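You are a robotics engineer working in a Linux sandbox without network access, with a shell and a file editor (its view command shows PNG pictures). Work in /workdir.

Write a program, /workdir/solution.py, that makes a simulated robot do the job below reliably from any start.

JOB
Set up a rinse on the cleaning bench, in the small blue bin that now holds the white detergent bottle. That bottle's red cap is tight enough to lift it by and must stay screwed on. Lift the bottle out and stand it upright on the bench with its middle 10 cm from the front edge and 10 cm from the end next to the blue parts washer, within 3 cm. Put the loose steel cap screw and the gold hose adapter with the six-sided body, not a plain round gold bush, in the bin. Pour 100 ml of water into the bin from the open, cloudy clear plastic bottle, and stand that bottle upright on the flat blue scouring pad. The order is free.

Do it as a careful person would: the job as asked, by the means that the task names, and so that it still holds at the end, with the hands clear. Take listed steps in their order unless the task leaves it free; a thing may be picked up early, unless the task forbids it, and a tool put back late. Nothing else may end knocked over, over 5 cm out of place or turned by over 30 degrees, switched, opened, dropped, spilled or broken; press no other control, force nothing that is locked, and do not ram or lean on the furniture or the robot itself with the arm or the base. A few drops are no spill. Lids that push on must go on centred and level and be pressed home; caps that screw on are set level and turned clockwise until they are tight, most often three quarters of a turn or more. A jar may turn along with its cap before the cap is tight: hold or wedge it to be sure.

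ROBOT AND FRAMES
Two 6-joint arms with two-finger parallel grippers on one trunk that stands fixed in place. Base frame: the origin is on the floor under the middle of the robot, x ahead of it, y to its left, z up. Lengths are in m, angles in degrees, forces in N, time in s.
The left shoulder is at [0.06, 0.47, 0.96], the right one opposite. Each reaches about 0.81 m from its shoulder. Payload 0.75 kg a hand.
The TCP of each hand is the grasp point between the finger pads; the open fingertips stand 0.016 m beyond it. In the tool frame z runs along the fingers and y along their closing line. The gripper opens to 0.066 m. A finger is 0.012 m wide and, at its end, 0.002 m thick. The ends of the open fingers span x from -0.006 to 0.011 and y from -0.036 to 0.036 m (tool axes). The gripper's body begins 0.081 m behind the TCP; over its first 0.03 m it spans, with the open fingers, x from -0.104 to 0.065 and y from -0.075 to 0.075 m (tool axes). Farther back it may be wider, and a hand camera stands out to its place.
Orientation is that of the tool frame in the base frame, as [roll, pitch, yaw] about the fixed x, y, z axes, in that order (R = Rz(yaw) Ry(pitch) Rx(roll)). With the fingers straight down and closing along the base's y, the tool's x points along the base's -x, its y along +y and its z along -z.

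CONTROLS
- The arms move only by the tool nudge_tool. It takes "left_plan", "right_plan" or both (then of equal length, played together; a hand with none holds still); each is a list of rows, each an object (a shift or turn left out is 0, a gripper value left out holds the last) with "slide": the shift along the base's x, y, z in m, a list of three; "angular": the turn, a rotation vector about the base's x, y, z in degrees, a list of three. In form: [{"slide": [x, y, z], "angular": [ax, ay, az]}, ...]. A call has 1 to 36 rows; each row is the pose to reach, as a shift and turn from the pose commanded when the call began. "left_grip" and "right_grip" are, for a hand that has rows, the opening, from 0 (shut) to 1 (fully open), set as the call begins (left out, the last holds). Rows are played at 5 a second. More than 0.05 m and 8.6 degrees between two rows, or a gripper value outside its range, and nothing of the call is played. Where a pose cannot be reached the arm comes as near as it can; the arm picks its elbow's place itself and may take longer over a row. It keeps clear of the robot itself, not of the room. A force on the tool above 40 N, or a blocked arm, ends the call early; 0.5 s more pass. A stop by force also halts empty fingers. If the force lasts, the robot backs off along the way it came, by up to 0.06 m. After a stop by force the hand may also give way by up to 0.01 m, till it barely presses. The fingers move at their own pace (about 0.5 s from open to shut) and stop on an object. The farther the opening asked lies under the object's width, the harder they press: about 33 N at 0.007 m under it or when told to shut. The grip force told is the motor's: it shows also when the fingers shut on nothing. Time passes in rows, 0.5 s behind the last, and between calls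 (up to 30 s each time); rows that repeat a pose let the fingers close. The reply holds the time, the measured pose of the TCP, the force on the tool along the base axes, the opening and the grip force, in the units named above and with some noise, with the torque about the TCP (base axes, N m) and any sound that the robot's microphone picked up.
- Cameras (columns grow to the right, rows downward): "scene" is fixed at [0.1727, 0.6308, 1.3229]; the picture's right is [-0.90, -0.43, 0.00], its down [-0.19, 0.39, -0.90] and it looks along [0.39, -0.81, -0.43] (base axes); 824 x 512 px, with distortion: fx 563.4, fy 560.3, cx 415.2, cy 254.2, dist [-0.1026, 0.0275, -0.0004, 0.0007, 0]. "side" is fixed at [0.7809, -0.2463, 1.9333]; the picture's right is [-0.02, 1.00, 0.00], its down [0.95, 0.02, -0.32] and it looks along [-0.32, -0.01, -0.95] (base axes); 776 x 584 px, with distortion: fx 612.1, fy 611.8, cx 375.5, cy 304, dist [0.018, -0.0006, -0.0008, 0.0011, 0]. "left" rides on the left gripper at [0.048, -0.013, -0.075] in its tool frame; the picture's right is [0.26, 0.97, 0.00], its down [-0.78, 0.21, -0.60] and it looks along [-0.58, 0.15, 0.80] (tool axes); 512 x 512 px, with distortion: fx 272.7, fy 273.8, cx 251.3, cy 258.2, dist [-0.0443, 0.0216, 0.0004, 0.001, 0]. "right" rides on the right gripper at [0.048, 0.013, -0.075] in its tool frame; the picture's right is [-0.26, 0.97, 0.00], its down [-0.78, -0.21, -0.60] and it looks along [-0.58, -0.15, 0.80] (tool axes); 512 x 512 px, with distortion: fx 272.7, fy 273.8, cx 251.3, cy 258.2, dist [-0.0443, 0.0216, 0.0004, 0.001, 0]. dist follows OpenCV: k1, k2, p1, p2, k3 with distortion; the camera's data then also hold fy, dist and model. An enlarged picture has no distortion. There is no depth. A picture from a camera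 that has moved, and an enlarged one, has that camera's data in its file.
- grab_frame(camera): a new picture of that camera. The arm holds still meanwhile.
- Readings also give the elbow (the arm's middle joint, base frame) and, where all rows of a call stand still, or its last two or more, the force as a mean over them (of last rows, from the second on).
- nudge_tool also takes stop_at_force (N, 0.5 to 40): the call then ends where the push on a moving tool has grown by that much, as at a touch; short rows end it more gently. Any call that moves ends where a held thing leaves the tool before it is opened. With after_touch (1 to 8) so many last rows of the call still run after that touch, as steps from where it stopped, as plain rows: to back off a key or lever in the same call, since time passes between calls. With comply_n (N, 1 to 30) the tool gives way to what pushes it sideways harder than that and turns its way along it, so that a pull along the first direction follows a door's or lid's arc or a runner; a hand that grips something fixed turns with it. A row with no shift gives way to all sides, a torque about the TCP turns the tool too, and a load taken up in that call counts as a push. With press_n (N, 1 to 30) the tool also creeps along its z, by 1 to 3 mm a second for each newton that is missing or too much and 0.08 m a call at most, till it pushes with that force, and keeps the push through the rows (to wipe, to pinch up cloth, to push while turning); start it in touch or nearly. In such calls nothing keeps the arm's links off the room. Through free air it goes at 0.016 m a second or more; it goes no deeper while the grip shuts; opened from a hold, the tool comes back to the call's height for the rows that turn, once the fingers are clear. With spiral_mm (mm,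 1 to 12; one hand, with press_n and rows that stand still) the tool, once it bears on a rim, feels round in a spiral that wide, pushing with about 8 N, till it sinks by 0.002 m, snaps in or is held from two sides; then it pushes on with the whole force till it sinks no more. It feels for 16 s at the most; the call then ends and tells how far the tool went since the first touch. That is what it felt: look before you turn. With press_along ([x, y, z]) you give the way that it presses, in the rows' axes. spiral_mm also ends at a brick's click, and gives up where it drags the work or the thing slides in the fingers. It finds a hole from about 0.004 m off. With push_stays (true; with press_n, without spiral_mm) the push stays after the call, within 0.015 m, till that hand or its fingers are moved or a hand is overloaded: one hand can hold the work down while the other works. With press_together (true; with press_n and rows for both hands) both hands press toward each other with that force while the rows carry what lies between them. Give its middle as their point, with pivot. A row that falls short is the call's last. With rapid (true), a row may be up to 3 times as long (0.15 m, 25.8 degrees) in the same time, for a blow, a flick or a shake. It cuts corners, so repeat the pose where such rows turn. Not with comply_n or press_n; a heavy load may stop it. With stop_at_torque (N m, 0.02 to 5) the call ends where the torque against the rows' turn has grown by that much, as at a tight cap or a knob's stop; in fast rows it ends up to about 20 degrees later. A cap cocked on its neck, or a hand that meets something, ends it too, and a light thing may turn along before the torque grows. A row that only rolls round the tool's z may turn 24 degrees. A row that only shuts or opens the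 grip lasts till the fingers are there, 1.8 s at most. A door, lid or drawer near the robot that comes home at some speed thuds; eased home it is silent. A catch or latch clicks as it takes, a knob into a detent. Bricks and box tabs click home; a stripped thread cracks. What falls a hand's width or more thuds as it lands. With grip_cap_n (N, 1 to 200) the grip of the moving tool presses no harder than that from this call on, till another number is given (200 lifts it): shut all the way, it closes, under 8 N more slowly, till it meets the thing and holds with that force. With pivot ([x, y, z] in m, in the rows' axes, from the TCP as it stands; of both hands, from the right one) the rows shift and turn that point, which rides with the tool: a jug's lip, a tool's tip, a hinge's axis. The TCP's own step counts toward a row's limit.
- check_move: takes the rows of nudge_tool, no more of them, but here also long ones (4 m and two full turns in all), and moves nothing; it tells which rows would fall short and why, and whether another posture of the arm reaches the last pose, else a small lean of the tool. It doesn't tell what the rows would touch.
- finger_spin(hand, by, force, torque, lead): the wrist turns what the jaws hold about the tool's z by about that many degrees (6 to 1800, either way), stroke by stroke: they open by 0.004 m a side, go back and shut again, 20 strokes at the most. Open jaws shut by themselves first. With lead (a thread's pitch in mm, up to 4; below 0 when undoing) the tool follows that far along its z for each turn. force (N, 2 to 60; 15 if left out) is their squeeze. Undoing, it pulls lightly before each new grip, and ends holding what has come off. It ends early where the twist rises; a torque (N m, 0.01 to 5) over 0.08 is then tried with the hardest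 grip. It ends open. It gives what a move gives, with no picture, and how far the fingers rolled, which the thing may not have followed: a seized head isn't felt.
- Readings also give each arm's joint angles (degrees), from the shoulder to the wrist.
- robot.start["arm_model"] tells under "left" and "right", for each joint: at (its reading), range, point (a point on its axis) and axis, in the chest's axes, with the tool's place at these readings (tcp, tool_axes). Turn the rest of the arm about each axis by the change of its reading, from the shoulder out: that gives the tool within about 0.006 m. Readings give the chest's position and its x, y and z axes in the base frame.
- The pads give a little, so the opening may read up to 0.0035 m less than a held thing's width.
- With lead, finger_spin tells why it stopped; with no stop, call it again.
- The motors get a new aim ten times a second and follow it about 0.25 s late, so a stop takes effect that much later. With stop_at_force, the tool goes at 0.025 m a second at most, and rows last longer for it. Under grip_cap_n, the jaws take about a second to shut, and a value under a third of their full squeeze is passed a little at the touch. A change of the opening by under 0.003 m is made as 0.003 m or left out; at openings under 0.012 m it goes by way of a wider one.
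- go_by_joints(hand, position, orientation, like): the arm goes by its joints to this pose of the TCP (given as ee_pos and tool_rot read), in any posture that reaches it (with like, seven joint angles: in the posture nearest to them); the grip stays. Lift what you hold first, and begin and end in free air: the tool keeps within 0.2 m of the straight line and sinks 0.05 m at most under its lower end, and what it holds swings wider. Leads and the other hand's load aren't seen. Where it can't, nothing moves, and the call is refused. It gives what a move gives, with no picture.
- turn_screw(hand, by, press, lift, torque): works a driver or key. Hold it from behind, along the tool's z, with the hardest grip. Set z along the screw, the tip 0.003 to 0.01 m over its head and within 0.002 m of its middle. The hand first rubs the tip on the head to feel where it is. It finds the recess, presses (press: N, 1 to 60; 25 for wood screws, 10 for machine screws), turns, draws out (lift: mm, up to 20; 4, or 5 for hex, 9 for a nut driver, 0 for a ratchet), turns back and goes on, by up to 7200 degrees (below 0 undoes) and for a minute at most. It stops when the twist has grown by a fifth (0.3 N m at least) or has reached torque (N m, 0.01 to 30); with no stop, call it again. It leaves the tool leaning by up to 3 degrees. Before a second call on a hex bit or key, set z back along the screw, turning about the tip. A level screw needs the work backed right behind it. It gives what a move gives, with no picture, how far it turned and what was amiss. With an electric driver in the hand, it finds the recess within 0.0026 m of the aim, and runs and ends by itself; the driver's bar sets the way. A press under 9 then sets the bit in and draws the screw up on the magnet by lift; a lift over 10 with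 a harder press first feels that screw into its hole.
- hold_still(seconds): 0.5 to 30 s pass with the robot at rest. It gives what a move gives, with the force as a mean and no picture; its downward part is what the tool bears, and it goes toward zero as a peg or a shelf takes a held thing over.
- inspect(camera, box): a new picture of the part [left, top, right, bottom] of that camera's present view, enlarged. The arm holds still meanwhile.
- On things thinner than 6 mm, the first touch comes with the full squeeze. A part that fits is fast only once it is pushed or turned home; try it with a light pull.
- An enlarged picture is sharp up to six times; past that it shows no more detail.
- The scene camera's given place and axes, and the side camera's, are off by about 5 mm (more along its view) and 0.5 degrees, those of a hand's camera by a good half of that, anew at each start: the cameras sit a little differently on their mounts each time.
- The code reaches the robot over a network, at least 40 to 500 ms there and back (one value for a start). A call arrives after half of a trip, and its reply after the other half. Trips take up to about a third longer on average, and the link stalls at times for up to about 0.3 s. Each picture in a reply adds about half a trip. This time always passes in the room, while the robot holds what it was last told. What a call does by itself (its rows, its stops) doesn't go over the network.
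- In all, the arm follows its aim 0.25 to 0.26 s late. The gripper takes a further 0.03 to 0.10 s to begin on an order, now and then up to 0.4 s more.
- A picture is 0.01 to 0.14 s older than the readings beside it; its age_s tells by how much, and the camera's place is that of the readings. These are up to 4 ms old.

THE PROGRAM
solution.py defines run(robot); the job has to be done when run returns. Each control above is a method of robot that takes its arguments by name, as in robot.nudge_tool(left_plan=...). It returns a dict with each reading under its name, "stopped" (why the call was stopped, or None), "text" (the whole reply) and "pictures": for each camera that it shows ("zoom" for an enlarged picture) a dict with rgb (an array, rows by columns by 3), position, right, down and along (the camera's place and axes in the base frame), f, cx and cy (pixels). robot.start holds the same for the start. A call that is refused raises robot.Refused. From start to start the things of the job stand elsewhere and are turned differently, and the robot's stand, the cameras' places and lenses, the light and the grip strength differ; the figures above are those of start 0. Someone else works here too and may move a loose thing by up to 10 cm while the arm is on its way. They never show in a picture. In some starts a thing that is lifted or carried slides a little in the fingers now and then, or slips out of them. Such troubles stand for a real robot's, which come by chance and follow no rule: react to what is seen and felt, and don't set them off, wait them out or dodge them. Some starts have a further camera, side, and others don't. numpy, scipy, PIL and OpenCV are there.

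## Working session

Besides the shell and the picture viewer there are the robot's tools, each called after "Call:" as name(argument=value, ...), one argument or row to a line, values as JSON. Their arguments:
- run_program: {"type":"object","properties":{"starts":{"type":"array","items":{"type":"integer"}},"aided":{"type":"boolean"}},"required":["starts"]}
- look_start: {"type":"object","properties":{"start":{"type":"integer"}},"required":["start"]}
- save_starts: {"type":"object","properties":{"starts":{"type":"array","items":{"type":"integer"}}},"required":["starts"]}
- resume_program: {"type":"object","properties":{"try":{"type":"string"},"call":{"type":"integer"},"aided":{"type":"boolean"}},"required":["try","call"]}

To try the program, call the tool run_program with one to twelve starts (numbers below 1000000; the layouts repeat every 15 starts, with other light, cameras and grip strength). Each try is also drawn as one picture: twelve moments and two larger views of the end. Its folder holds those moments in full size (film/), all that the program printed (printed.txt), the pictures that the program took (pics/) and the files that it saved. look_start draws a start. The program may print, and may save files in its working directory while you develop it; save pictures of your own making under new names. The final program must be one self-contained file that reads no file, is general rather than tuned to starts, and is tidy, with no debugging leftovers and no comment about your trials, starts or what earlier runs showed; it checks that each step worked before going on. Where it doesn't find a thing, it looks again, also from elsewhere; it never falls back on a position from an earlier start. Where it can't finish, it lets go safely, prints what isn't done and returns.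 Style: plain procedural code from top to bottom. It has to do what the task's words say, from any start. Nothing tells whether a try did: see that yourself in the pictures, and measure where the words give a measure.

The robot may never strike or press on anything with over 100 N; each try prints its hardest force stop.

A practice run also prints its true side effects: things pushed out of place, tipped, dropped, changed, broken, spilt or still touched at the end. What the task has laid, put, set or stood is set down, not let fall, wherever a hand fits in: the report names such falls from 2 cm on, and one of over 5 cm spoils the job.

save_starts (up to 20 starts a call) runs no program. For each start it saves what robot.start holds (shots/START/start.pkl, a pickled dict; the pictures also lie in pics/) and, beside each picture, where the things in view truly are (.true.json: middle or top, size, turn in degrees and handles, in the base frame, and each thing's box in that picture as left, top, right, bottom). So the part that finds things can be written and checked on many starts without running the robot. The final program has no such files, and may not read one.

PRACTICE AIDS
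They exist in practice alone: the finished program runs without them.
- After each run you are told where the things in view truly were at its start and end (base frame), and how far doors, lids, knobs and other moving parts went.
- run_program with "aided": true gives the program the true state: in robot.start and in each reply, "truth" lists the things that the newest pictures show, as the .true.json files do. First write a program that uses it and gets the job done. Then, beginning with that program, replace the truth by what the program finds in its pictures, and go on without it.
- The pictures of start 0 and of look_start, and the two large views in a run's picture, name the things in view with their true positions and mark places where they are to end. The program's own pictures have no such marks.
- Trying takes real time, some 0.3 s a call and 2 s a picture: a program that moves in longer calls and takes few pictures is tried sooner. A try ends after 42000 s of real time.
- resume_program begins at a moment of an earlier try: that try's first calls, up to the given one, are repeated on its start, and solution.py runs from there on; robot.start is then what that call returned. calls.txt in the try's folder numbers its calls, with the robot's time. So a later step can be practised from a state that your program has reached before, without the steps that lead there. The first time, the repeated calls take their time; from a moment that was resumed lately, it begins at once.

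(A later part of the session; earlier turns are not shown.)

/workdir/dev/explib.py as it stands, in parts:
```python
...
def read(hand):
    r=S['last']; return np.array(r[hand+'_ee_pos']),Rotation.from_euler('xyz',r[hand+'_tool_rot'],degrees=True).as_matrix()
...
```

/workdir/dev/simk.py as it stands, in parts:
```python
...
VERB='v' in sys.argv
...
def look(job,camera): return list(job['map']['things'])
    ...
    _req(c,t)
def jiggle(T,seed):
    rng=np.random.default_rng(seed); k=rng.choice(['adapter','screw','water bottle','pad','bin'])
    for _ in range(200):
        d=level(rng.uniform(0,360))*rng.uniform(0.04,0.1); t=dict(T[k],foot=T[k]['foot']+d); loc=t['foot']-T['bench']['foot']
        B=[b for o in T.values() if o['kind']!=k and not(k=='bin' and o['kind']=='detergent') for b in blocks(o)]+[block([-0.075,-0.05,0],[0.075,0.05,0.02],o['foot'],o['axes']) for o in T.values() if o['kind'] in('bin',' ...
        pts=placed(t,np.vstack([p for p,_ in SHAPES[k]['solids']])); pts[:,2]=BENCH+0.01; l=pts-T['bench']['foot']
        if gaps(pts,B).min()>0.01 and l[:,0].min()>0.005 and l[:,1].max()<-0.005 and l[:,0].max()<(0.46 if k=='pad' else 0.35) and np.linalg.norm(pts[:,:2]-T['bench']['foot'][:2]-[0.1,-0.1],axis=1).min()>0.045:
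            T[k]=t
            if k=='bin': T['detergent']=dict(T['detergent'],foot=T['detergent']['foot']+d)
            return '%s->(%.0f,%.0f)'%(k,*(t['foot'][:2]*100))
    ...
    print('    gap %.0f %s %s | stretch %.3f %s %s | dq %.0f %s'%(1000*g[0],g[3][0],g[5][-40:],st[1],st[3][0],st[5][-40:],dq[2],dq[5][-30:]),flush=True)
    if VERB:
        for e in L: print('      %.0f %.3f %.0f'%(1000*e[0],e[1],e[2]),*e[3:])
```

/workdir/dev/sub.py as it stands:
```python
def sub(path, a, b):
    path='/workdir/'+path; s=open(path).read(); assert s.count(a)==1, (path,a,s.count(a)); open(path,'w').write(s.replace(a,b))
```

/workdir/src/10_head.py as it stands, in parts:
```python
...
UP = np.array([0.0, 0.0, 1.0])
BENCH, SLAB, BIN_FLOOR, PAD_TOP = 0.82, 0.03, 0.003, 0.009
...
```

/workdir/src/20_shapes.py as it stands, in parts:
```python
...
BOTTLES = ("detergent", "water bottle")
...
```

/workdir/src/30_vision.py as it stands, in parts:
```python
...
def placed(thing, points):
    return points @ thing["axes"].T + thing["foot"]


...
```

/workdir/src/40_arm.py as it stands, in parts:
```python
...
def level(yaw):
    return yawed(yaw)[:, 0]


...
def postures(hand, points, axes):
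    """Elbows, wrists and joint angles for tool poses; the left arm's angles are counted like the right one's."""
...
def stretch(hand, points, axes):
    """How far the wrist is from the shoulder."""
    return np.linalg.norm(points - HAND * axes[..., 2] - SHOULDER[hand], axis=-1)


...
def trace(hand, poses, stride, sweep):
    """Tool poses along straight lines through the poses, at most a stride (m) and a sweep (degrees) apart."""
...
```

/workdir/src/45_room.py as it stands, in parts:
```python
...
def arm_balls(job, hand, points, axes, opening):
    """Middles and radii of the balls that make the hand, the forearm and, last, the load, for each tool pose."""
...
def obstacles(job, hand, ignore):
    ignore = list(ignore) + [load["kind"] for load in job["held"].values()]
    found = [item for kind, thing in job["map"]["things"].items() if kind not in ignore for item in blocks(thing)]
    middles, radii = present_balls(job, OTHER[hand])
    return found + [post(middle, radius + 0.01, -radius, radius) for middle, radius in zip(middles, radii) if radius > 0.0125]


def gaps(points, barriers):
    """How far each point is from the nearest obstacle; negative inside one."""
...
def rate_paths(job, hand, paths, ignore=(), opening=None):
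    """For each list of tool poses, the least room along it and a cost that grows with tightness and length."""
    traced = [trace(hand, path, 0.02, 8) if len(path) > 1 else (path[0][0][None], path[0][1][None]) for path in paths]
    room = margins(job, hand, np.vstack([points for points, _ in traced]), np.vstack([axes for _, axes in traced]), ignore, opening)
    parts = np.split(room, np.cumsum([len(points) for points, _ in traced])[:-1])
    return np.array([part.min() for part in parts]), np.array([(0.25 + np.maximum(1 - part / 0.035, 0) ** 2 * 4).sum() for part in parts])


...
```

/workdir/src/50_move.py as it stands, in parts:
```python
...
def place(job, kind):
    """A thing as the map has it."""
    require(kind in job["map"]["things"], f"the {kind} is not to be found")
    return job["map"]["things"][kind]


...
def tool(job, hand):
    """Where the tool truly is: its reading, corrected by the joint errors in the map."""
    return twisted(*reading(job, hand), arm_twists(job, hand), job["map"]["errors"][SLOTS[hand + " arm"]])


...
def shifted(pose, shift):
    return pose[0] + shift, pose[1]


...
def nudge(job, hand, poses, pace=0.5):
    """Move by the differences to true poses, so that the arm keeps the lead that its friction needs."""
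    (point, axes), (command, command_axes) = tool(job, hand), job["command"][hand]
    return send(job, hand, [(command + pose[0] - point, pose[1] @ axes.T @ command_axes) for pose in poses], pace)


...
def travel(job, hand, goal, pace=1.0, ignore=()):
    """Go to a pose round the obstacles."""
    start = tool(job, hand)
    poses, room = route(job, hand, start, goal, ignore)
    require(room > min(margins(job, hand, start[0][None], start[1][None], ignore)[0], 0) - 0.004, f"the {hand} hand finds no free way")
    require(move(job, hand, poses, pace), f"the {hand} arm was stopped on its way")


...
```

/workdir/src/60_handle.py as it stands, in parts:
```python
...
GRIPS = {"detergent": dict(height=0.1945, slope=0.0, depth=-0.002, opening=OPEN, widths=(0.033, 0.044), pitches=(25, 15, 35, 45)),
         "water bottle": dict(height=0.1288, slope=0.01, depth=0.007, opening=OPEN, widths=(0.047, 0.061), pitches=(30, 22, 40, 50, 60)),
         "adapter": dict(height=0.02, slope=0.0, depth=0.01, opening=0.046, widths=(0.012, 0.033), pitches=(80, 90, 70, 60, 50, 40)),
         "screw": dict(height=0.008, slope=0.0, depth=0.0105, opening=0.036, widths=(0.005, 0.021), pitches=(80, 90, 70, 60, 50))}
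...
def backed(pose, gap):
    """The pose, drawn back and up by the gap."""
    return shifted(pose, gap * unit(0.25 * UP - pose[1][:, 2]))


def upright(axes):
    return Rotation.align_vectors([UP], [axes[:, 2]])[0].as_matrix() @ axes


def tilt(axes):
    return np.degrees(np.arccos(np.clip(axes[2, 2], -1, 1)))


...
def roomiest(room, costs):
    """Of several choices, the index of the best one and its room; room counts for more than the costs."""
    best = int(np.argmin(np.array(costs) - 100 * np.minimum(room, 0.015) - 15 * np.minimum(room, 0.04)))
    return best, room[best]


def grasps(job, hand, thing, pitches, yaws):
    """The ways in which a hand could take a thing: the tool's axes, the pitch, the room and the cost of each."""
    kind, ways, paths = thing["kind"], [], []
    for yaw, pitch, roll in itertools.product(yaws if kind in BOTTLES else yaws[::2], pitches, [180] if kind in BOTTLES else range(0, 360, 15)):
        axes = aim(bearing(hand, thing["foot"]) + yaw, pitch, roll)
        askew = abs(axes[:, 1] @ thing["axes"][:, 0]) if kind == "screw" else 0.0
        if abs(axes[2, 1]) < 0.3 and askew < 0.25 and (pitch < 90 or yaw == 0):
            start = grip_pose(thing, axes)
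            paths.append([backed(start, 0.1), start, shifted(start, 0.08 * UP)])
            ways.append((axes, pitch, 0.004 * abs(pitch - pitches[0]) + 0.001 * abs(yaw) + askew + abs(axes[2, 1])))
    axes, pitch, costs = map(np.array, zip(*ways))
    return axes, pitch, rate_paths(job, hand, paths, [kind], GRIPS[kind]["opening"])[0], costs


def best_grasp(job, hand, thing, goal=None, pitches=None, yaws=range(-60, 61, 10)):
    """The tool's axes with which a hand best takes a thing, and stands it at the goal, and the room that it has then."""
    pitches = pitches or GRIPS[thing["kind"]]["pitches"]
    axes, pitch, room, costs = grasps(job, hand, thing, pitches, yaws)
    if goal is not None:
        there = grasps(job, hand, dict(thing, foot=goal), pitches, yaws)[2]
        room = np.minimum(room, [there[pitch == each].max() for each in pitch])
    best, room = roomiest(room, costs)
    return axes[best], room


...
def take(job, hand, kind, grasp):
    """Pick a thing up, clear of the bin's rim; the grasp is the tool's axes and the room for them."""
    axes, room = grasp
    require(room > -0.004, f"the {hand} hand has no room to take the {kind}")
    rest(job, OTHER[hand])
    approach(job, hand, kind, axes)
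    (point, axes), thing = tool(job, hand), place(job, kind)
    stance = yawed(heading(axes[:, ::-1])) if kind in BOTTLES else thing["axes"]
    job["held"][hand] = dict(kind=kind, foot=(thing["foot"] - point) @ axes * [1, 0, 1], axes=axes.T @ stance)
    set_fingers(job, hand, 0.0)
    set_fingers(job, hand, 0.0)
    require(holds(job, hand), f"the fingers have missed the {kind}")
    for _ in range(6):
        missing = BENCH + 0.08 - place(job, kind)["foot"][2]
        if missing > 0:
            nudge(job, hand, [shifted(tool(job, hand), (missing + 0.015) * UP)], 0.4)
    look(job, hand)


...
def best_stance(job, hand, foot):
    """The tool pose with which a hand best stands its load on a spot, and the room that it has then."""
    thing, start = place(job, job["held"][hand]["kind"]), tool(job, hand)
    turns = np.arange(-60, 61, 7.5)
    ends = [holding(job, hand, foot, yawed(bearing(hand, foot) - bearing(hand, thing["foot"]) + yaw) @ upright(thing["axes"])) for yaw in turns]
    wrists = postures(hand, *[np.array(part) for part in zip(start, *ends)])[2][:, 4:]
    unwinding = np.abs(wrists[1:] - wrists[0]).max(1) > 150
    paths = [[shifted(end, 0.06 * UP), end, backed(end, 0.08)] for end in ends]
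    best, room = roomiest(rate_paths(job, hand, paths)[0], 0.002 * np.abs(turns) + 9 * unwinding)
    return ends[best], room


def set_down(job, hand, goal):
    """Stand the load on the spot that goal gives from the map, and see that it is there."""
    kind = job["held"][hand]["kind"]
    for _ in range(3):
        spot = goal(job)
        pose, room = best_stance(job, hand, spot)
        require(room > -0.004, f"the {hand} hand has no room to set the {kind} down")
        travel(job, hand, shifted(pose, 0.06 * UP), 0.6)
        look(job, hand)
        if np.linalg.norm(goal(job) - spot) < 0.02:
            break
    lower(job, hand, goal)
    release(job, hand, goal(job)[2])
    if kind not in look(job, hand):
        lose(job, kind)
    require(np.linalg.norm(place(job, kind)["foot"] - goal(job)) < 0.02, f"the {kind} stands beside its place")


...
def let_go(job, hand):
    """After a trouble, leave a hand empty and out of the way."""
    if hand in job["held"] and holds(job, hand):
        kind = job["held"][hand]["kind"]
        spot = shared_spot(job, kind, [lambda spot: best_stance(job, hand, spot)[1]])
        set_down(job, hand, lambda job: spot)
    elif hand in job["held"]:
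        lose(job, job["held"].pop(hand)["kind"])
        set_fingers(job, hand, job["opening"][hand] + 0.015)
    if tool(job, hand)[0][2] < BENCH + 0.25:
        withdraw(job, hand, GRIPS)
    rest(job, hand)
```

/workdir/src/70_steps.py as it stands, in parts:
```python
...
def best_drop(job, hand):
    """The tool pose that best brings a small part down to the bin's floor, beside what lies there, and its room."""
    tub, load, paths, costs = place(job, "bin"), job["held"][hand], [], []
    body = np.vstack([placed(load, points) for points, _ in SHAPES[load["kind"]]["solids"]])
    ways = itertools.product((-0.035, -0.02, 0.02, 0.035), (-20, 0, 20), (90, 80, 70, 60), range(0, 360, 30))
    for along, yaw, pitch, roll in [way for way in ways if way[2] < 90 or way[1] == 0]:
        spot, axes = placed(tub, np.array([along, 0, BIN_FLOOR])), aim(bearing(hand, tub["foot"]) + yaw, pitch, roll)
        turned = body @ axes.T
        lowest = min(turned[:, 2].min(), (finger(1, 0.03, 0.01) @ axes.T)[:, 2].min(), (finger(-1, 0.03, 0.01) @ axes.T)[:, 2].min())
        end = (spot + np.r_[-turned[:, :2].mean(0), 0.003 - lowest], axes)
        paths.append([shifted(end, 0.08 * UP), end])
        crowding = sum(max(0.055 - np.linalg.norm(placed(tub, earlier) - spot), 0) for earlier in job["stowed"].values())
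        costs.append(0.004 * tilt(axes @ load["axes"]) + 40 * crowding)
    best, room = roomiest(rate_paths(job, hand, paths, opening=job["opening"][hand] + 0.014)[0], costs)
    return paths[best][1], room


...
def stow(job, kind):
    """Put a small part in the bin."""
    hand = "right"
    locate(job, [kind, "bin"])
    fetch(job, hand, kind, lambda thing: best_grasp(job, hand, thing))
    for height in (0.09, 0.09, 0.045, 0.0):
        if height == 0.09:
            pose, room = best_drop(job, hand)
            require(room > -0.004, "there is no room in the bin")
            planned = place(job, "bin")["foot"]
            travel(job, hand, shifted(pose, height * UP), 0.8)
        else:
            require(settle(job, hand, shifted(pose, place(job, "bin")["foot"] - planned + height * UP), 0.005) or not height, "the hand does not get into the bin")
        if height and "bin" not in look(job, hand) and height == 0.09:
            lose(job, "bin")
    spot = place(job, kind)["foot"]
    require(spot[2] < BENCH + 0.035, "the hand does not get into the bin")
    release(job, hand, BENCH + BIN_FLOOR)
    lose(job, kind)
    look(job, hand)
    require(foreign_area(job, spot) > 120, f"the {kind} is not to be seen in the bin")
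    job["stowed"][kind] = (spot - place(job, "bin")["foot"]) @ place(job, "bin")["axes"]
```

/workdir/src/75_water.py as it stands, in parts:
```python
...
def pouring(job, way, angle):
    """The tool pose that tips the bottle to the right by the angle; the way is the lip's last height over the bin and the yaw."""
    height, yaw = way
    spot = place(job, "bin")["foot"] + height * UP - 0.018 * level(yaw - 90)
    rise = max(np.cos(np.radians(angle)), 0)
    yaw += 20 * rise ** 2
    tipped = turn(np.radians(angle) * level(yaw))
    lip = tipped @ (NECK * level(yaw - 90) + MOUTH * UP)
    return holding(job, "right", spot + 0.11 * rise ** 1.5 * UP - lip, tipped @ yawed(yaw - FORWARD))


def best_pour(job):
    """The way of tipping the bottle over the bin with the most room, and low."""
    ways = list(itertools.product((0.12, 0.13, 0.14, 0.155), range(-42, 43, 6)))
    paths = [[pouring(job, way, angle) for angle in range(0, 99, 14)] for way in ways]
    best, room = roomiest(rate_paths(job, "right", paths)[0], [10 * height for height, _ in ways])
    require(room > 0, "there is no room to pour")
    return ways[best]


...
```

```bash
cd /workdir && python - <<'EOF'
exec(open('dev/sub.py').read())
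sub('src/60_handle.py','''        there = grasps(job, hand, dict(thing, foot=goal), pitches, yaws)[2]
        room = np.minimum(room, [there[pitch == each].max() for each in pitch])
''','''        _, pitch_there, room_there, _ = grasps(job, hand, dict(thing, foot=goal), pitches, yaws)
        room = np.minimum(room, [room_there[pitch_there == each].max(initial=-1) for each in pitch])
''')
sub('dev/simk.py','''def jiggle(''','''_route=route
def route(job,hand,start,goal,ignore=()):
    r=_route(job,hand,start,goal,ignore)
    if VERB and r[1]<0.005: print_('   route',hand,'%.3f'%r[1],why(job,hand,[start]+r[0],ignore),'\\n      start',why(job,hand,[start],ignore),'\\n      goal ',why(job,hand,[goal],ignore))
    return r
_bs=best_stance
def best_stance(job,hand,foot):
    r=_bs(job,hand,foot)
    if VERB and r[1]<0.005 and sys._getframe(1).f_code.co_name=='set_down': print_('   stance',hand,'%.3f'%r[1],why(job,hand,[shifted(r[0],0.06*UP),r[0],backed(r[0],0.08)]))
    return r
def why(job,hand,path,ignore=()):
    points,axes=trace(hand,path,0.02,8) if len(path)>1 else (path[0][0][None],path[0][1][None])
    middles, radii = arm_balls(job, hand, points, axes, job["opening"][hand])
    g=gaps(middles, obstacles(job, hand, ignore)) - radii
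    _, wrists, joints = postures(hand, points, axes)
    k=np.unravel_index(g.argmin(),g.shape)
    return 'gap %.3f (pose %d/%d ball %d) q6 %.0f..%.0f q5 %.0f..%.0f q7 %.0f..%.0f reach %.3f'%(g.min(),k[0],len(g),k[1],joints[:,5].min(),joints[:,5].max(),joints[:,4].min(),joints[:,4].max(),joints[:,6].min(),joints[:,6].max(),stretch(hand,points,axes).max())
def jiggle(''')
sub('dev/simk.py','''    if VERB:
        for e in L''','''    if 'vv' in sys.argv:
        for e in L''')
EOF
(python dev/simk.py 1 2 3 4 5 6 7 > /tmp/a.txt 2>&1 &  python dev/simk.py 10 11 v > /tmp/b.txt 2>&1; wait); cut -c1-330 /tmp/a.txt;  cut -c1-200 /tmp/b.txt | awk '!s[$0]++'
```

```text
1 r:det p15 r9 r:ada p60 r41 spot(46,-3) l:scr p50 r13 r:scr p70 r17 TROUBLE there is no room in the bin spot(43,-3) r:scr p70 r20 TROUBLE there is no room in the bin spot(43,-3) r:scr p70 r25 TROUBLE there is no room in the bin spot(43,-3) r:scr p70 r25 TROUBLE there is no room in the bin spot(43,-3) spot(49,4) l:wat p30 r18 TR
    gap 1 r <lambda>>stow>release>withdraw>nudge | stretch 0.601 r <lambda>>stow>travel>move | dq 8 stand_detergent>take>nudge
2 l:det p25 r25 r:ada p50 r16 r:scr p80 r35 r:wat p22 r30 spot(35,9) l:wat p40 r42  | calls 104 t 248 cpu 15
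    gap 6 l r_bottle>set_down>release>withdraw>nudge | stretch 0.609 l <lambda>>let_go>withdraw>nudge | dq 13 pour_water>pour_once>tip>nudge
3 r:det p15 r16 r:ada p50 r28 r:scr p70 r26 r:wat p22 r44 spot(35,4) l:wat p30 r37  | calls 102 t 231 cpu 17
    gap 12 r stand_detergent>take | stretch 0.599 l <lambda>>let_go>withdraw>nudge | dq 11 pour_water>pour_once>tip>nudge
4 l:det p15 r18 r:ada p40 r25 r:scr p80 r22 r:wat p22 r33 spot(35,9) l:wat p40 r42  | calls 104 t 247 cpu 19
    gap 6 l r_bottle>set_down>release>withdraw>nudge | stretch 0.630 l <lambda>>let_go>withdraw>nudge | dq 12 pour_water>pour_once>tip>nudge
/workdir/dev/simk.py:37: RuntimeWarning: invalid value encountered in arcsin
  NOTES.append('%s:%s p%.0f r%.0f'%(hand[0],kind[:3],np.degrees(np.arcsin(-grasp[0][2,2])),1000*grasp[1])); return _take(job,hand,kind,grasp)
5 r:det p15 r16 r:ada p60 r37 r:scr pnan r38 r:wat p22 r50 spot(56,1) l:wat p30 r18  | calls 102 t 240 cpu 19
    gap 3 r <lambda>>stow>release>withdraw>nudge | stretch 0.584 r <lambda>>stow>travel>move | dq 8 pour_water>pour_once>tip>nudge
6 r:det p15 r30 r:ada p80 r39 r:scr p90 r33 r:wat p22 r40 spot(56,-1) l:wat p30 r14  | calls 103 t 228 cpu 20
    gap 9 r <lambda>>stow>settle>nudge | stretch 0.563 l stand_water_bottle>fetch>take>nudge | dq 9 et_down>release>withdraw>nudge
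7 r:det p15 r16 TROUBLE the right hand has no room to set the detergent down spot(41,18) l:det p25 r61 r:ada p40 r27 r:scr p80 r40 r:wat p22 r31 spot(35,4) l:wat p30 r29  | calls 127 t 297 cpu 19
    gap 12 r stand_detergent>take>nudge | stretch 0.579 r let_go>set_down>travel>move | dq 11 pour_water>pour_once>tip>nudge
   route right 0.005 gap 0.051 (pose 3/4 ball 37) q6 82..84 q5 -4..-4 q7 -7..-7 reach 0.580 
      start gap 0.056 (pose 0/1 ball 37) q6 84..84 q5 -4..-4 q7 -7..-7 reach 0.580 
      goal  gap 0.051 (pose 0/1 ball 37) q6 82..82 q5 -4..-4 q7 -7..-7 reach 0.577
   route right -0.005 gap 0.027 (pose 4/11 ball 37) q6 68..92 q5 -4..0 q7 -52..-32 reach 0.604 
      start gap 0.063 (pose 0/1 ball 37) q6 68..68 q5 -4..-4 q7 -52..-52 reach 0.513 
      goal  gap 0.032 (pose 0/1 ball 26) q6 92..92 q5 0..0 q7 -32..-32 reach 0.604
   route right -0.005 gap 0.027 (pose 4/11 ball 37) q6 70..91 q5 -7..0 q7 -32..-30 reach 0.603 
      start gap 0.064 (pose 0/1 ball 37) q6 70..70 q5 -7..-7 q7 -30..-30 reach 0.515 
      goal  gap 0.032 (pose 0/1 ball 26) q6 91..91 q5 0..0 q7 -32..-32 reach 0.603
   route left -0.003 gap 0.076 (pose 7/25 ball 8) q6 90..105 q5 0..63 q7 -0..101 reach 0.598 
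      start gap 0.107 (pose 0/1 ball 10) q6 105..105 q5 63..63 q7 101..101 reach 0.598 
      goal  gap 0.238 (pose 0/1 ball 0) q6 90..90 q5 -0..-0 q7 -0..-0 reach 0.446
10 l:det p15 r16 r:ada p70 r33 r:scr p80 r30 TROUBLE the right hand finds no free way spot(35,-5) r:scr p80 r33 TROUBLE the right hand finds no free way spot(35,-5) r:scr p80 r33 TROUBLE the right han
    gap 12 l stand_water_bottle>set_down>lower>nudge | stretch 0.598 l <lambda>>let_go>withdraw>nudge | dq 11 pour_water>pour_once>tip>nudge
   stance left -0.007 gap -0.007 (pose 4/9 ball 32) q6 66..72 q5 66..70 q7 88..99 reach 0.590
   stance left -0.007 gap -0.007 (pose 3/8 ball 32) q6 66..72 q5 66..70 q7 88..99 reach 0.590
11 r:det p15 r30 r:ada p60 r35 r:scr p80 r39 r:wat p22 r21 spot(35,-1) l:wat p22 r29 TROUBLE the left hand has no room to set the water bottle down spot(35,-1) l:wat p22 r29 TROUBLE the left hand has 
    gap 12 r stand_detergent>take | stretch 0.558 r <lambda>>stow>travel>move | dq 9 pour_water>pour_once>tip>nudge
```

```bash
cd /workdir && python - <<'EOF'
exec(open('dev/sub.py').read())
sub('src/60_handle.py','turns = np.arange(-60, 61, 7.5)','turns = np.arange(-120, 121, 7.5)')
sub('src/60_handle.py','''    if tool(job, hand)[0][2] < BENCH + 0.25:
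''','''    if rate_paths(job, hand, [[tool(job, hand)]])[0][0] < 0.01:
''')
sub('src/70_steps.py','''    ways = itertools.product((-0.035, -0.02, 0.02, 0.035), (-20, 0, 20), (90, 80, 70, 60), range(0, 360, 30))
    for along, yaw, pitch, roll in [way for way in ways if way[2] < 90 or way[1] == 0]:
''','''    ways = itertools.product((-0.035, -0.02, 0.0, 0.02, 0.035), (-30, -15, 0, 15, 30), (90, 80, 70, 60, 50), range(0, 360, 30))
    for along, yaw, pitch, roll in [way for way in ways if abs(way[1]) <= 1.5 * (90 - way[2])]:
''')
sub('src/70_steps.py','paths.append([shifted(end, 0.08 * UP), end])','paths.append([shifted(end, 0.085 * UP), end])')
sub('src/70_steps.py','''(0.09, 0.09, 0.045, 0.0):
        if height == 0.09:''','''(0.085, 0.085, 0.045, 0.0):
        if height == 0.085:''')
sub('src/70_steps.py','and height == 0.09:','and height == 0.085:')
sub('dev/simk.py','np.arcsin(-grasp[0][2,2])','np.arcsin(-grasp[0][2,2]*0.99999)')
sub('dev/simk.py','''def why(''','''_bd=best_drop
def best_drop(job,hand):
    r=_bd(job,hand); NOTES.append('drop p%.0f t%.0f r%.0f'%(np.degrees(np.arcsin(-r[0][1][2,2]*0.99999)),tilt(r[0][1]@job['held'][hand]['axes']),1000*r[1])) if 'drop' not in NOTES[-1] else 0
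    if VERB and r[1]<0.005: print_('   drop',why(job,hand,[shifted(r[0],0.085*UP),r[0]]))
    return r
_bp=best_pour
def best_pour(job):
    w=_bp(job); NOTES.append('pour %s r%.0f'%(w,1000*rate_paths(job,'right',[[pouring(job,w,a) for a in range(0,99,14)]])[0][0])) if 'pour' not in NOTES[-1] else 0
    return w
def why(''')
EOF
(python dev/simk.py 1 v 2 4 5 7 > /tmp/a.txt 2>&1 &  python dev/simk.py 10 11 14 0 v > /tmp/b.txt 2>&1; wait); cat /tmp/a.txt /tmp/b.txt | cut -c1-400 | awk '!s[$0]++'
```

```text
   drop gap -0.000 (pose 5/6 ball 26) q6 38..50 q5 15..19 q7 -60..-54 reach 0.583
   route right 0.004 gap 0.032 (pose 12/19 ball 21) q6 42..50 q5 -0..15 q7 -54..0 reach 0.583 
      start gap 0.088 (pose 0/1 ball 21) q6 42..42 q5 -0..-0 q7 0..0 reach 0.484 
      goal  gap 0.037 (pose 0/1 ball 26) q6 50..50 q5 15..15 q7 -54..-54 reach 0.583
   route right 0.003 gap 0.037 (pose 3/4 ball 26) q6 50..52 q5 15..15 q7 -54..-53 reach 0.585 
      start gap 0.044 (pose 0/1 ball 26) q6 52..52 q5 15..15 q7 -53..-53 reach 0.585 
   drop gap 0.001 (pose 5/6 ball 15) q6 47..60 q5 -1..-1 q7 32..32 reach 0.585
   route right 0.003 gap 0.028 (pose 17/23 ball 16) q6 43..64 q5 -1..9 q7 32..95 reach 0.585 
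      start gap 0.076 (pose 0/1 ball 27) q6 64..64 q5 9..9 q7 95..95 reach 0.553 
      goal  gap 0.045 (pose 0/1 ball 21) q6 60..60 q5 -1..-1 q7 32..32 reach 0.585
   route right 0.002 gap 0.045 (pose 3/4 ball 21) q6 60..62 q5 -1..-1 q7 32..32 reach 0.587 
      start gap 0.046 (pose 0/1 ball 21) q6 62..62 q5 -1..-1 q7 32..32 reach 0.587 
   stance left -0.009 gap -0.009 (pose 4/9 ball 25) q6 84..94 q5 -60..-60 q7 -94..-85 reach 0.592
   route right 0.004 gap 0.028 (pose 1/2 ball 40) q6 48..49 q5 -61..-60 q7 -111..-109 reach 0.582 
      start gap 0.038 (pose 0/1 ball 40) q6 49..49 q5 -60..-60 q7 -111..-111 reach 0.582 
      goal  gap 0.028 (pose 0/1 ball 40) q6 48..48 q5 -61..-61 q7 -109..-109 reach 0.579
1 r:det p15 r9 r:ada p60 r41 drop p50 t20 r-0 spot(46,-3) l:scr p50 r13 r:scr p70 r17 drop p60 t36 r-2 spot(49,4) l:wat p30 r18 TROUBLE the left hand has no room to set the water bottle down spot(40,-10) r:wat p22 r43 pour (0.12, 6) r1 spot(43,1) l:wat p22 r10  | calls 149 t 383 cpu 43
    gap -0 r <lambda>>stow>release | stretch 0.589 r <lambda>>stow>travel>move | dq 17 pour_water>pour_once>tip>nudge
   stance left 0.002 gap 0.002 (pose 5/9 ball 16) q6 82..93 q5 50..51 q7 81..88 reach 0.560
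   route left -0.007 gap 0.095 (pose 5/25 ball 8) q6 90..114 q5 -0..56 q7 -0..109 reach 0.609 
      start gap 0.115 (pose 0/1 ball 8) q6 114..114 q5 56..56 q7 109..109 reach 0.609 
      goal  gap 0.238 (pose 0/1 ball 0) q6 90..90 q5 -0..-0 q7 -0..-0 reach 0.446
2 l:det p25 r25 r:ada p50 r16 drop p70 t24 r13 r:scr p80 r35 drop p80 t20 r8 r:wat p22 r30 pour (0.12, 12) r25 spot(35,9) l:wat p40 r42  | calls 104 t 249 cpu 18
    gap 6 l r_bottle>set_down>release>withdraw>nudge | stretch 0.609 l <lambda>>let_go>withdraw>nudge | dq 13 pour_water>pour_once>tip>nudge
   route right 0.005 gap 0.044 (pose 3/4 ball 37) q6 80..81 q5 2..2 q7 -74..-74 reach 0.580 
      start gap 0.048 (pose 0/1 ball 26) q6 81..81 q5 2..2 q7 -74..-74 reach 0.580 
      goal  gap 0.044 (pose 0/1 ball 37) q6 80..80 q5 2..2 q7 -74..-74 reach 0.577
   stance left 0.005 gap 0.007 (pose 4/9 ball 16) q6 89..102 q5 49..50 q7 78..86 reach 0.580
   route left -0.015 gap 0.094 (pose 6/25 ball 8) q6 90..121 q5 0..57 q7 -0..104 reach 0.630 
      start gap 0.114 (pose 0/1 ball 8) q6 118..118 q5 57..57 q7 104..104 reach 0.630 
4 l:det p15 r18 r:ada p40 r25 drop p60 t27 r11 r:scr p80 r22 drop p80 t5 r6 r:wat p22 r33 pour (0.13, 6) r27 spot(35,9) l:wat p40 r42  | calls 104 t 247 cpu 21
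    gap 6 l r_bottle>set_down>release>withdraw>nudge | stretch 0.630 l <lambda>>let_go>withdraw>nudge | dq 12 pour_water>pour_once>tip>nudge
5 r:det p15 r16 r:ada p60 r37 drop p90 t30 r8 r:scr p90 r38 drop p70 t20 r9 r:wat p22 r50 pour (0.12, -18) r21 spot(56,1) l:wat p30 r18  | calls 101 t 234 cpu 21
    gap 8 r <lambda>>stow>settle>nudge | stretch 0.577 r <lambda>>stow>release>withdraw>nudge | dq 8 pour_water>pour_once>tip>nudge
   stance right -0.010 gap -0.010 (pose 7/9 ball 40) q6 13..17 q5 -112..-65 q7 -112..-63 reach 0.541
   stance right 0.004 gap 0.004 (pose 8/9 ball 40) q6 14..19 q5 -97..-44 q7 -134..-78 reach 0.576
7 r:det p15 r16 TROUBLE the right hand has no room to set the detergent down spot(41,18) l:det p25 r61 r:ada p40 r27 drop p70 t34 r19 r:scr p80 r40 drop p80 t20 r16 r:wat p22 r31 pour (0.13, 6) r35 spot(35,4) l:wat p30 r29  | calls 123 t 283 cpu 21
    gap 12 r stand_detergent>take>nudge | stretch 0.579 r let_go>set_down>travel>move | dq 11 pour_water>pour_once>tip>nudge
   drop gap 0.004 (pose 4/6 ball 26) q6 58..71 q5 -12..-11 q7 -27..-24 reach 0.575
10 l:det p15 r16 r:ada p70 r33 drop p80 t11 r7 r:scr p80 r30 drop p70 t11 r4 r:wat p22 r28 pour (0.13, 0) r24 spot(35,9) l:wat p30 r37  | calls 102 t 237 cpu 20
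    gap 3 r <lambda>>stow>release>withdraw>nudge | stretch 0.579 r <lambda>>stow>travel>move | dq 11 pour_water>pour_once>tip>nudge
   stance left -0.007 gap -0.007 (pose 4/9 ball 32) q6 66..72 q5 66..70 q7 88..99 reach 0.590
   stance left -0.007 gap -0.007 (pose 3/8 ball 32) q6 66..72 q5 66..70 q7 88..99 reach 0.590
11 r:det p15 r30 r:ada p60 r35 drop p90 t30 r16 r:scr p80 r39 drop p70 t10 r16 r:wat p22 r21 pour (0.13, -12) r35 spot(35,-1) l:wat p22 r29 TROUBLE the left hand has no room to set the water bottle down spot(35,-1) l:wat p22 r29 TROUBLE the left hand has no room to set the water bottle down spot(35,-1) l:wat p22 r29 TROUBLE the left hand has no room to set the water bottle down spot(35,-1) l:wat p
    gap 12 r stand_detergent>take | stretch 0.557 r <lambda>>stow>release>withdraw>nudge | dq 9 pour_water>pour_once>tip>nudge
14 r:det p15 r16 r:ada p70 r20 drop p70 t20 r17 r:scr p80 r16 drop p90 t10 r7 r:wat p22 r44 pour (0.12, -6) r25 spot(35,4) l:wat p30 r24  | calls 102 t 238 cpu 20
    gap 7 r <lambda>>stow>settle>nudge | stretch 0.569 r <lambda>>stow>travel>move | dq 10 pour_water>pour_once>tip>nudge
0 r:det p15 r20 r:ada p80 r32 drop p70 t29 r15 r:scr p80 r45 drop p70 t30 r13 r:wat p22 r45 pour (0.13, 0) r35 spot(40,-1) l:wat p40 r25  | calls 101 t 225 cpu 22
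    gap 8 l stand_water_bottle>set_down>travel>move | stretch 0.575 l stand_water_bottle>set_down>travel>move | dq 14 pour_water>pour_once>tip>nudge
```

```bash
cd /workdir && python - <<'EOF'
exec(open('dev/sub.py').read())
sub('src/60_handle.py','''    wrists = postures(hand, *[np.array(part) for part in zip(start, *ends)])[2][:, 4:]
    unwinding = np.abs(wrists[1:] - wrists[0]).max(1) > 150
    paths = [[shifted(end, 0.06 * UP), end, backed(end, 0.08)] for end in ends]
    best, room = roomiest(rate_paths(job, hand, paths)[0], 0.002 * np.abs(turns) + 9 * unwinding)
''','''    coming = rate_paths(job, hand, [[shifted(end, 0.05 * UP), end] for end in ends])[0]
    going = rate_paths(dict(job, held={}), hand, [[end, backed(end, 0.09)] for end in ends], [thing["kind"]])[0]
    best, room = roomiest(np.minimum(coming, going), 0.002 * np.abs(turns))
''')
sub('src/60_handle.py','thing, start = place(job, job["held"][hand]["kind"]), tool(job, hand)','thing = place(job, job["held"][hand]["kind"])')
sub('src/60_handle.py','travel(job, hand, shifted(pose, 0.06 * UP), 0.6)','travel(job, hand, shifted(pose, 0.05 * UP), 0.6)')
sub('src/60_handle.py','''    if rate_paths(job, hand, [[tool(job, hand)]])[0][0] < 0.01:
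''','''    here = [[tool(job, hand)]]
    if rate_paths(job, hand, here)[0][0] < min(rate_paths(job, hand, here, GRIPS)[0][0], 0.01):
''')
sub('src/60_handle.py','''def upright(axes)''','''def lifted(kind, pose, gap):
    """The pose after lifting a thing: a bottle goes straight up."""
    return shifted(pose, gap * UP) if kind in BOTTLES else backed(pose, gap)


def upright(axes)''')
sub('src/60_handle.py','start, shifted(start, 0.08 * UP)])','start, lifted(kind, start, 0.08)])')
sub('src/60_handle.py','''        missing = BENCH + 0.08 - place(job, kind)["foot"][2]
        if missing > 0:
            nudge(job, hand, [shifted(tool(job, hand), (missing + 0.015) * UP)], 0.4)''','''        missing = BENCH + (0.075 if kind == "detergent" else 0.05) - place(job, kind)["foot"][2]
        if missing > 0:
            nudge(job, hand, [lifted(kind, tool(job, hand), missing + 0.012)], 0.4)''')
sub('src/70_steps.py','paths.append([shifted(end, 0.085 * UP), end])','paths.append([backed(end, 0.1), end])')
sub('src/70_steps.py','''    for height in (0.085, 0.085, 0.045, 0.0):
        if height == 0.085:''','''    for gap in (0.1, 0.1, 0.045, 0.0):
        if gap == 0.1:''')
sub('src/70_steps.py','shifted(pose, height * UP), 0.8)','backed(pose, gap), 0.8)')
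sub('src/70_steps.py','shifted(pose, place(job, "bin")["foot"] - planned + height * UP), 0.005) or not height','backed(shifted(pose, place(job, "bin")["foot"] - planned), gap), 0.005) or not gap')
sub('src/70_steps.py','if height and "bin" not in look(job, hand) and height == 0.085:','if gap and "bin" not in look(job, hand) and gap == 0.1:')
sub('src/75_water.py','''the way is the lip's last height over the bin and the yaw."""
    height, yaw = way
    spot = place(job, "bin")["foot"] + height * UP - 0.018 * level(yaw - 90)''','''the way is the lip's last place in the bin's frame and the yaw."""
    along, height, yaw = way
    spot = placed(place(job, "bin"), np.array([along, 0, height])) - 0.018 * level(yaw - 90)''')
sub('src/75_water.py','itertools.product((0.12, 0.13, 0.14, 0.155), range(-42, 43, 6))','itertools.product((-0.025, 0.0, 0.025), (0.12, 0.13, 0.14, 0.155), range(-42, 43, 6))')
sub('src/75_water.py','[10 * height for height, _ in ways]','[8 * abs(along) + 10 * height for along, height, _ in ways]')
sub('dev/simk.py','shifted(r[0],0.085*UP),r[0]','backed(r[0],0.1),r[0]')
sub('dev/simk.py','shifted(r[0],0.06*UP),r[0],backed(r[0],0.08)','shifted(r[0],0.05*UP),r[0],backed(r[0],0.09)')
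EOF
(python dev/simk.py 1 v 2 3 4 5 6 7 > /tmp/a.txt 2>&1 &  python dev/simk.py 8 9 10 11 12 13 14 0 v > /tmp/b.txt 2>&1; wait); cat /tmp/a.txt /tmp/b.txt | cut -c1-300 | awk '!s[$0]++'
```

```text
   drop gap 0.005 (pose 5/6 ball 7) q6 54..58 q5 -12..-12 q7 23..24 reach 0.584
   drop gap -0.002 (pose 5/6 ball 26) q6 43..45 q5 -17..-15 q7 54..57 reach 0.593
   route left -0.007 gap 0.005 (pose 9/15 ball 27) q6 19..63 q5 -60..63 q7 -172..157 reach 0.540 
      start gap 0.033 (pose 0/1 ball 20) q6 53..53 q5 -60..-60 q7 -101..-101 reach 0.540 
      goal  gap 0.036 (pose 0/1 ball 14) q6 63..63 q5 63..63 q7 90..90 reach 0.530
   route left -0.008 gap 0.002 (pose 9/16 ball 27) q6 27..62 q5 -60..64 q7 -173..167 reach 0.549 
      goal  gap 0.033 (pose 0/1 ball 45) q6 62..62 q5 64..64 q7 87..87 reach 0.510
1 r:det p15 r9 r:ada p70 r38 drop p60 t10 r3 r:scr p70 r9 drop p50 t58 r-2 spot(49,4) l:wat p30 r18 TROUBLE the left hand finds no free way spot(46,4) TROUBLE the left hand finds no free way spot(40,4) l:wat p30 r17 TROUBLE the left hand has lost its load spot(49,4) l:wat p30 r18 TROUBLE the left ha
    gap -2 r <lambda>>stow>settle>nudge | stretch 0.593 r <lambda>>stow>settle>nudge | dq 9 er_bottle>set_down>travel>move
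   route left -0.005 gap -0.005 (pose 12/22 ball 40) q6 28..77 q5 -50..54 q7 -171..172 reach 0.505 
      start gap 0.034 (pose 0/1 ball 44) q6 62..62 q5 54..54 q7 89..89 reach 0.434 
      goal  gap 0.059 (pose 0/1 ball 20) q6 45..45 q5 -50..-50 q7 -108..-108 reach 0.461
2 l:det p25 r25 r:ada p50 r16 drop p70 t24 r18 r:scr p80 r35 drop p80 t20 r11 r:wat p22 r30 pour (0.0, 0.12, 12) r25 spot(35,9) l:wat p40 r42 TROUBLE the left hand finds no free way spot(35,9) l:wat p40 r42 TROUBLE the left hand finds no free way spot(35,9) l:wat p40 r42 TROUBLE the left hand finds 
    gap 12 l stand_detergent>take | stretch 0.570 r <lambda>>stow>travel>move | dq 13 pour_water>pour_once>tip>nudge
   route left -0.004 gap 0.016 (pose 21/27 ball 27) q6 18..69 q5 -64..70 q7 -170..171 reach 0.527 
      start gap 0.040 (pose 0/1 ball 45) q6 51..51 q5 70..70 q7 82..82 reach 0.425 
      goal  gap 0.056 (pose 0/1 ball 20) q6 36..36 q5 -64..-64 q7 -99..-99 reach 0.483
3 r:det p15 r16 r:ada p50 r29 drop p70 t24 r16 r:scr p70 r26 drop p80 t10 r13 r:wat p22 r44 pour (0.0, 0.13, 0) r33 spot(35,4) l:wat p30 r37  | calls 102 t 229 cpu 20
    gap 12 r stand_detergent>take | stretch 0.552 r <lambda>>stow>travel>move | dq 349 er_bottle>set_down>travel>move
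   route left -0.015 gap 0.011 (pose 4/19 ball 45) q6 34..62 q5 -51..54 q7 -175..170 reach 0.484 
      start gap 0.040 (pose 0/1 ball 45) q6 62..62 q5 54..54 q7 89..89 reach 0.434 
      goal  gap 0.067 (pose 0/1 ball 6) q6 52..52 q5 -51..-51 q7 -101..-101 reach 0.469
      start gap 0.040 (pose 0/1 ball 46) q6 62..62 q5 54..54 q7 89..89 reach 0.434 
   route left -0.015 gap 0.011 (pose 4/19 ball 46) q6 34..62 q5 -51..54 q7 -175..170 reach 0.484 
4 l:det p15 r18 r:ada p50 r23 drop p70 t24 r16 r:scr p80 r23 drop p70 t17 r10 r:wat p22 r33 pour (0.0, 0.13, 6) r27 spot(35,9) l:wat p40 r42 TROUBLE the left hand finds no free way spot(35,9) l:wat p40 r42 TROUBLE the left hand finds no free way spot(35,9) l:wat p40 r42 TROUBLE the left hand finds n
    gap 9 r <lambda>>stow>settle>nudge | stretch 0.566 r <lambda>>stow>travel>move | dq 12 pour_water>pour_once>tip>nudge
   route right 0.005 gap 0.043 (pose 3/4 ball 37) q6 92..94 q5 -0..-0 q7 -29..-29 reach 0.580 
      start gap 0.044 (pose 0/1 ball 37) q6 94..94 q5 -0..-0 q7 -29..-29 reach 0.580 
      goal  gap 0.043 (pose 0/1 ball 37) q6 92..92 q5 -0..-0 q7 -29..-29 reach 0.577
5 r:det p15 r16 r:ada p60 r43 drop p90 t30 r6 r:scr p90 r38 drop p70 t20 r9 r:wat p22 r50 pour (0.0, 0.12, -18) r21 spot(56,1) l:wat p30 r18  | calls 101 t 232 cpu 21
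    gap 7 r <lambda>>stow>settle>nudge | stretch 0.582 r <lambda>>stow>travel>move | dq 8 pour_water>pour_once>tip>nudge
6 r:det p15 r30 r:ada p80 r39 drop p80 t5 r15 r:scr p90 r33 drop p90 t0 r9 r:wat p22 r40 pour (0.0, 0.13, -12) r35 spot(56,-1) l:wat p30 r14  | calls 101 t 222 cpu 22
    gap 9 r <lambda>>stow>settle>nudge | stretch 0.552 l stand_water_bottle>fetch>take>nudge | dq 9 et_down>release>withdraw>nudge
   route left 0.003 gap 0.022 (pose 8/22 ball 40) q6 20..48 q5 -62..73 q7 -169..168 reach 0.539 
      start gap 0.030 (pose 0/1 ball 44) q6 39..39 q5 73..73 q7 85..85 reach 0.402 
      goal  gap 0.039 (pose 0/1 ball 20) q6 40..40 q5 -62..-62 q7 -102..-102 reach 0.507
7 r:det p15 r16 r:ada p60 r22 drop p80 t39 r18 r:scr p80 r40 drop p80 t20 r11 r:wat p22 r31 pour (0.0, 0.13, 6) r35 spot(35,4) l:wat p30 r29  | calls 103 t 237 cpu 17
    gap 12 r stand_detergent>take>nudge | stretch 0.553 r <lambda>>stow>travel>move | dq 350 er_bottle>set_down>travel>move
   route right -0.024 gap 0.025 (pose 10/26 ball 38) q6 14..32 q5 -91..73 q7 -178..174 reach 0.585 
      start gap 0.034 (pose 0/1 ball 42) q6 14..14 q5 -91..-91 q7 -85..-85 reach 0.465 
      goal  gap 0.065 (pose 0/1 ball 45) q6 17..17 q5 73..73 q7 103..103 reach 0.540
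   route right -0.002 gap 0.026 (pose 12/18 ball 45) q6 7..17 q5 -134..163 q7 -64..103 reach 0.540 
      start gap 0.047 (pose 0/1 ball 44) q6 17..17 q5 -111..-111 q7 -64..-64 reach 0.359 
8 r:det p15 r16 TROUBLE the right hand finds no free way spot(38,-10) r:det p15 r16 r:ada p60 r37 drop p70 t16 r16 r:scr p70 r18 drop p60 t31 r11 r:wat p22 r31 pour (0.0, 0.12, 6) r25 spot(35,4) l:wat p40 r36  | calls 121 t 284 cpu 25
    gap 11 r <lambda>>stow>release | stretch 0.559 r <lambda>>stow>settle>nudge | dq 316 detergent>set_down>travel>move
   route left -0.011 gap 0.010 (pose 22/28 ball 27) q6 14..69 q5 -67..71 q7 -166..174 reach 0.498 
      start gap 0.032 (pose 0/1 ball 44) q6 52..52 q5 71..71 q7 79..79 reach 0.389 
      goal  gap 0.056 (pose 0/1 ball 20) q6 27..27 q5 -67..-67 q7 -101..-101 reach 0.451
9 l:det p25 r26 r:ada p50 r33 drop p70 t24 r18 r:scr p70 r42 drop p70 t34 r12 r:wat p22 r30 pour (0.0, 0.12, 12) r25 spot(35,9) l:wat p30 r39 TROUBLE the left hand finds no free way spot(35,9) l:wat p30 r39 TROUBLE the left hand finds no free way spot(35,9) l:wat p30 r39 TROUBLE the left hand finds 
    gap 12 l stand_detergent>take>nudge | stretch 0.559 r <lambda>>stow>travel>move | dq 13 pour_water>pour_once>tip>nudge
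   drop gap 0.003 (pose 4/6 ball 26) q6 58..68 q5 -12..-12 q7 -24..-24 reach 0.557
   route left -0.000 gap 0.012 (pose 18/27 ball 41) q6 16..69 q5 -70..71 q7 -169..170 reach 0.498 
      start gap 0.040 (pose 0/1 ball 45) q6 52..52 q5 71..71 q7 79..79 reach 0.389 
      goal  gap 0.047 (pose 0/1 ball 20) q6 36..36 q5 -70..-70 q7 -92..-92 reach 0.442
10 l:det p15 r16 r:ada p70 r33 drop p80 t12 r9 r:scr p80 r30 drop p70 t11 r3 r:wat p22 r28 pour (0.0, 0.13, 0) r24 spot(35,9) l:wat p30 r37  | calls 104 t 239 cpu 22
    gap 3 r <lambda>>stow>settle>nudge | stretch 0.572 r <lambda>>stow>travel>move | dq 349 er_bottle>set_down>travel>move
   route left -0.004 gap 0.003 (pose 12/24 ball 27) q6 10..42 q5 -78..88 q7 -171..161 reach 0.531 
      start gap 0.040 (pose 0/1 ball 45) q6 40..40 q5 88..88 q7 72..72 reach 0.422 
      goal  gap 0.051 (pose 0/1 ball 20) q6 20..20 q5 -78..-78 q7 -94..-94 reach 0.503
11 r:det p15 r30 r:ada p60 r35 drop p70 t43 r19 r:scr p80 r40 drop p90 t10 r14 r:wat p22 r21 pour (0.0, 0.13, -12) r35 spot(35,-1) l:wat p22 r29  | calls 103 t 240 cpu 21
    gap 12 r stand_detergent>take | stretch 0.557 r <lambda>>stow>travel>move | dq 344 er_bottle>set_down>travel>move
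   route left -0.014 gap 0.011 (pose 5/21 ball 40) q6 10..40 q5 -75..88 q7 -169..175 reach 0.513 
      start gap 0.040 (pose 0/1 ball 46) q6 40..40 q5 88..88 q7 72..72 reach 0.422 
      goal  gap 0.084 (pose 0/1 ball 20) q6 20..20 q5 -75..-75 q7 -98..-98 reach 0.513
12 r:det p15 r30 r:ada p80 r38 drop p70 t29 r18 r:scr p90 r54 drop p70 t20 r12 r:wat p22 r39 pour (0.0, 0.13, 0) r33 spot(35,-1) l:wat p22 r26 TROUBLE the left hand finds no free way spot(35,-1) l:wat p22 r26 TROUBLE the left hand finds no free way spot(35,-1) l:wat p22 r26 TROUBLE the left hand fin
    gap 12 r <lambda>>stow>release | stretch 0.564 r <lambda>>stow>travel>move | dq 13 pour_water>pour_once>tip>nudge
   route left -0.014 gap -0.001 (pose 8/17 ball 27) q6 30..53 q5 -26..50 q7 -175..172 reach 0.530 
      start gap 0.040 (pose 0/1 ball 45) q6 53..53 q5 50..50 q7 103..103 reach 0.485 
      goal  gap 0.060 (pose 0/1 ball 20) q6 31..31 q5 -26..-26 q7 -147..-147 reach 0.499
13 r:det p15 r30 r:ada p80 r36 drop p70 t26 r18 r:scr p60 r18 drop p80 t20 r13 r:wat p22 r44 pour (0.0, 0.13, -12) r35 spot(35,-1) l:wat p40 r33 TROUBLE the left hand finds no free way spot(35,-1) l:wat p40 r33 TROUBLE the left hand finds no free way spot(35,-1) l:wat p40 r33 TROUBLE the left hand f
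    gap 12 r stand_detergent>take | stretch 0.516 r <lambda>>stow>travel>move | dq 10 etch>take>approach>travel>move
   route left -0.009 gap 0.023 (pose 12/24 ball 27) q6 21..45 q5 -54..73 q7 -172..173 reach 0.555 
      start gap 0.040 (pose 0/1 ball 45) q6 39..39 q5 73..73 q7 85..85 reach 0.402 
      goal  gap 0.064 (pose 0/1 ball 20) q6 33..33 q5 -54..-54 q7 -115..-115 reach 0.525
14 r:det p15 r16 r:ada p70 r20 drop p70 t20 r21 r:scr p80 r16 drop p90 t10 r7 r:wat p22 r44 pour (0.0, 0.12, -6) r25 spot(35,4) l:wat p30 r24 TROUBLE the left hand finds no free way spot(35,4) l:wat p30 r24 TROUBLE the left hand finds no free way spot(35,4) l:wat p30 r24 TROUBLE the left hand finds 
    gap 7 r <lambda>>stow>settle>nudge | stretch 0.574 r <lambda>>stow>travel>move | dq 10 pour_water>pour_once>tip>nudge
   route left -0.023 gap -0.001 (pose 8/17 ball 27) q6 32..40 q5 -19..38 q7 -178..176 reach 0.551 
      start gap 0.040 (pose 0/1 ball 45) q6 35..35 q5 38..38 q7 129..129 reach 0.476 
      goal  gap 0.056 (pose 0/1 ball 20) q6 32..32 q5 -19..-19 q7 -155..-155 reach 0.519
0 r:det p15 r20 r:ada p80 r32 drop p70 t26 r17 r:scr p80 r45 drop p70 t30 r13 r:wat p22 r45 pour (0.0, 0.13, 0) r35 spot(40,-1) l:wat p40 r25 TROUBLE the left hand finds no free way spot(40,-1) l:wat p40 r25 TROUBLE the left hand finds no free way spot(40,-1) l:wat p40 r25 TROUBLE the left hand find
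    gap 12 r stand_detergent>take | stretch 0.554 r <lambda>>stow>travel>move | dq 14 pour_water>pour_once>tip>nudge
```

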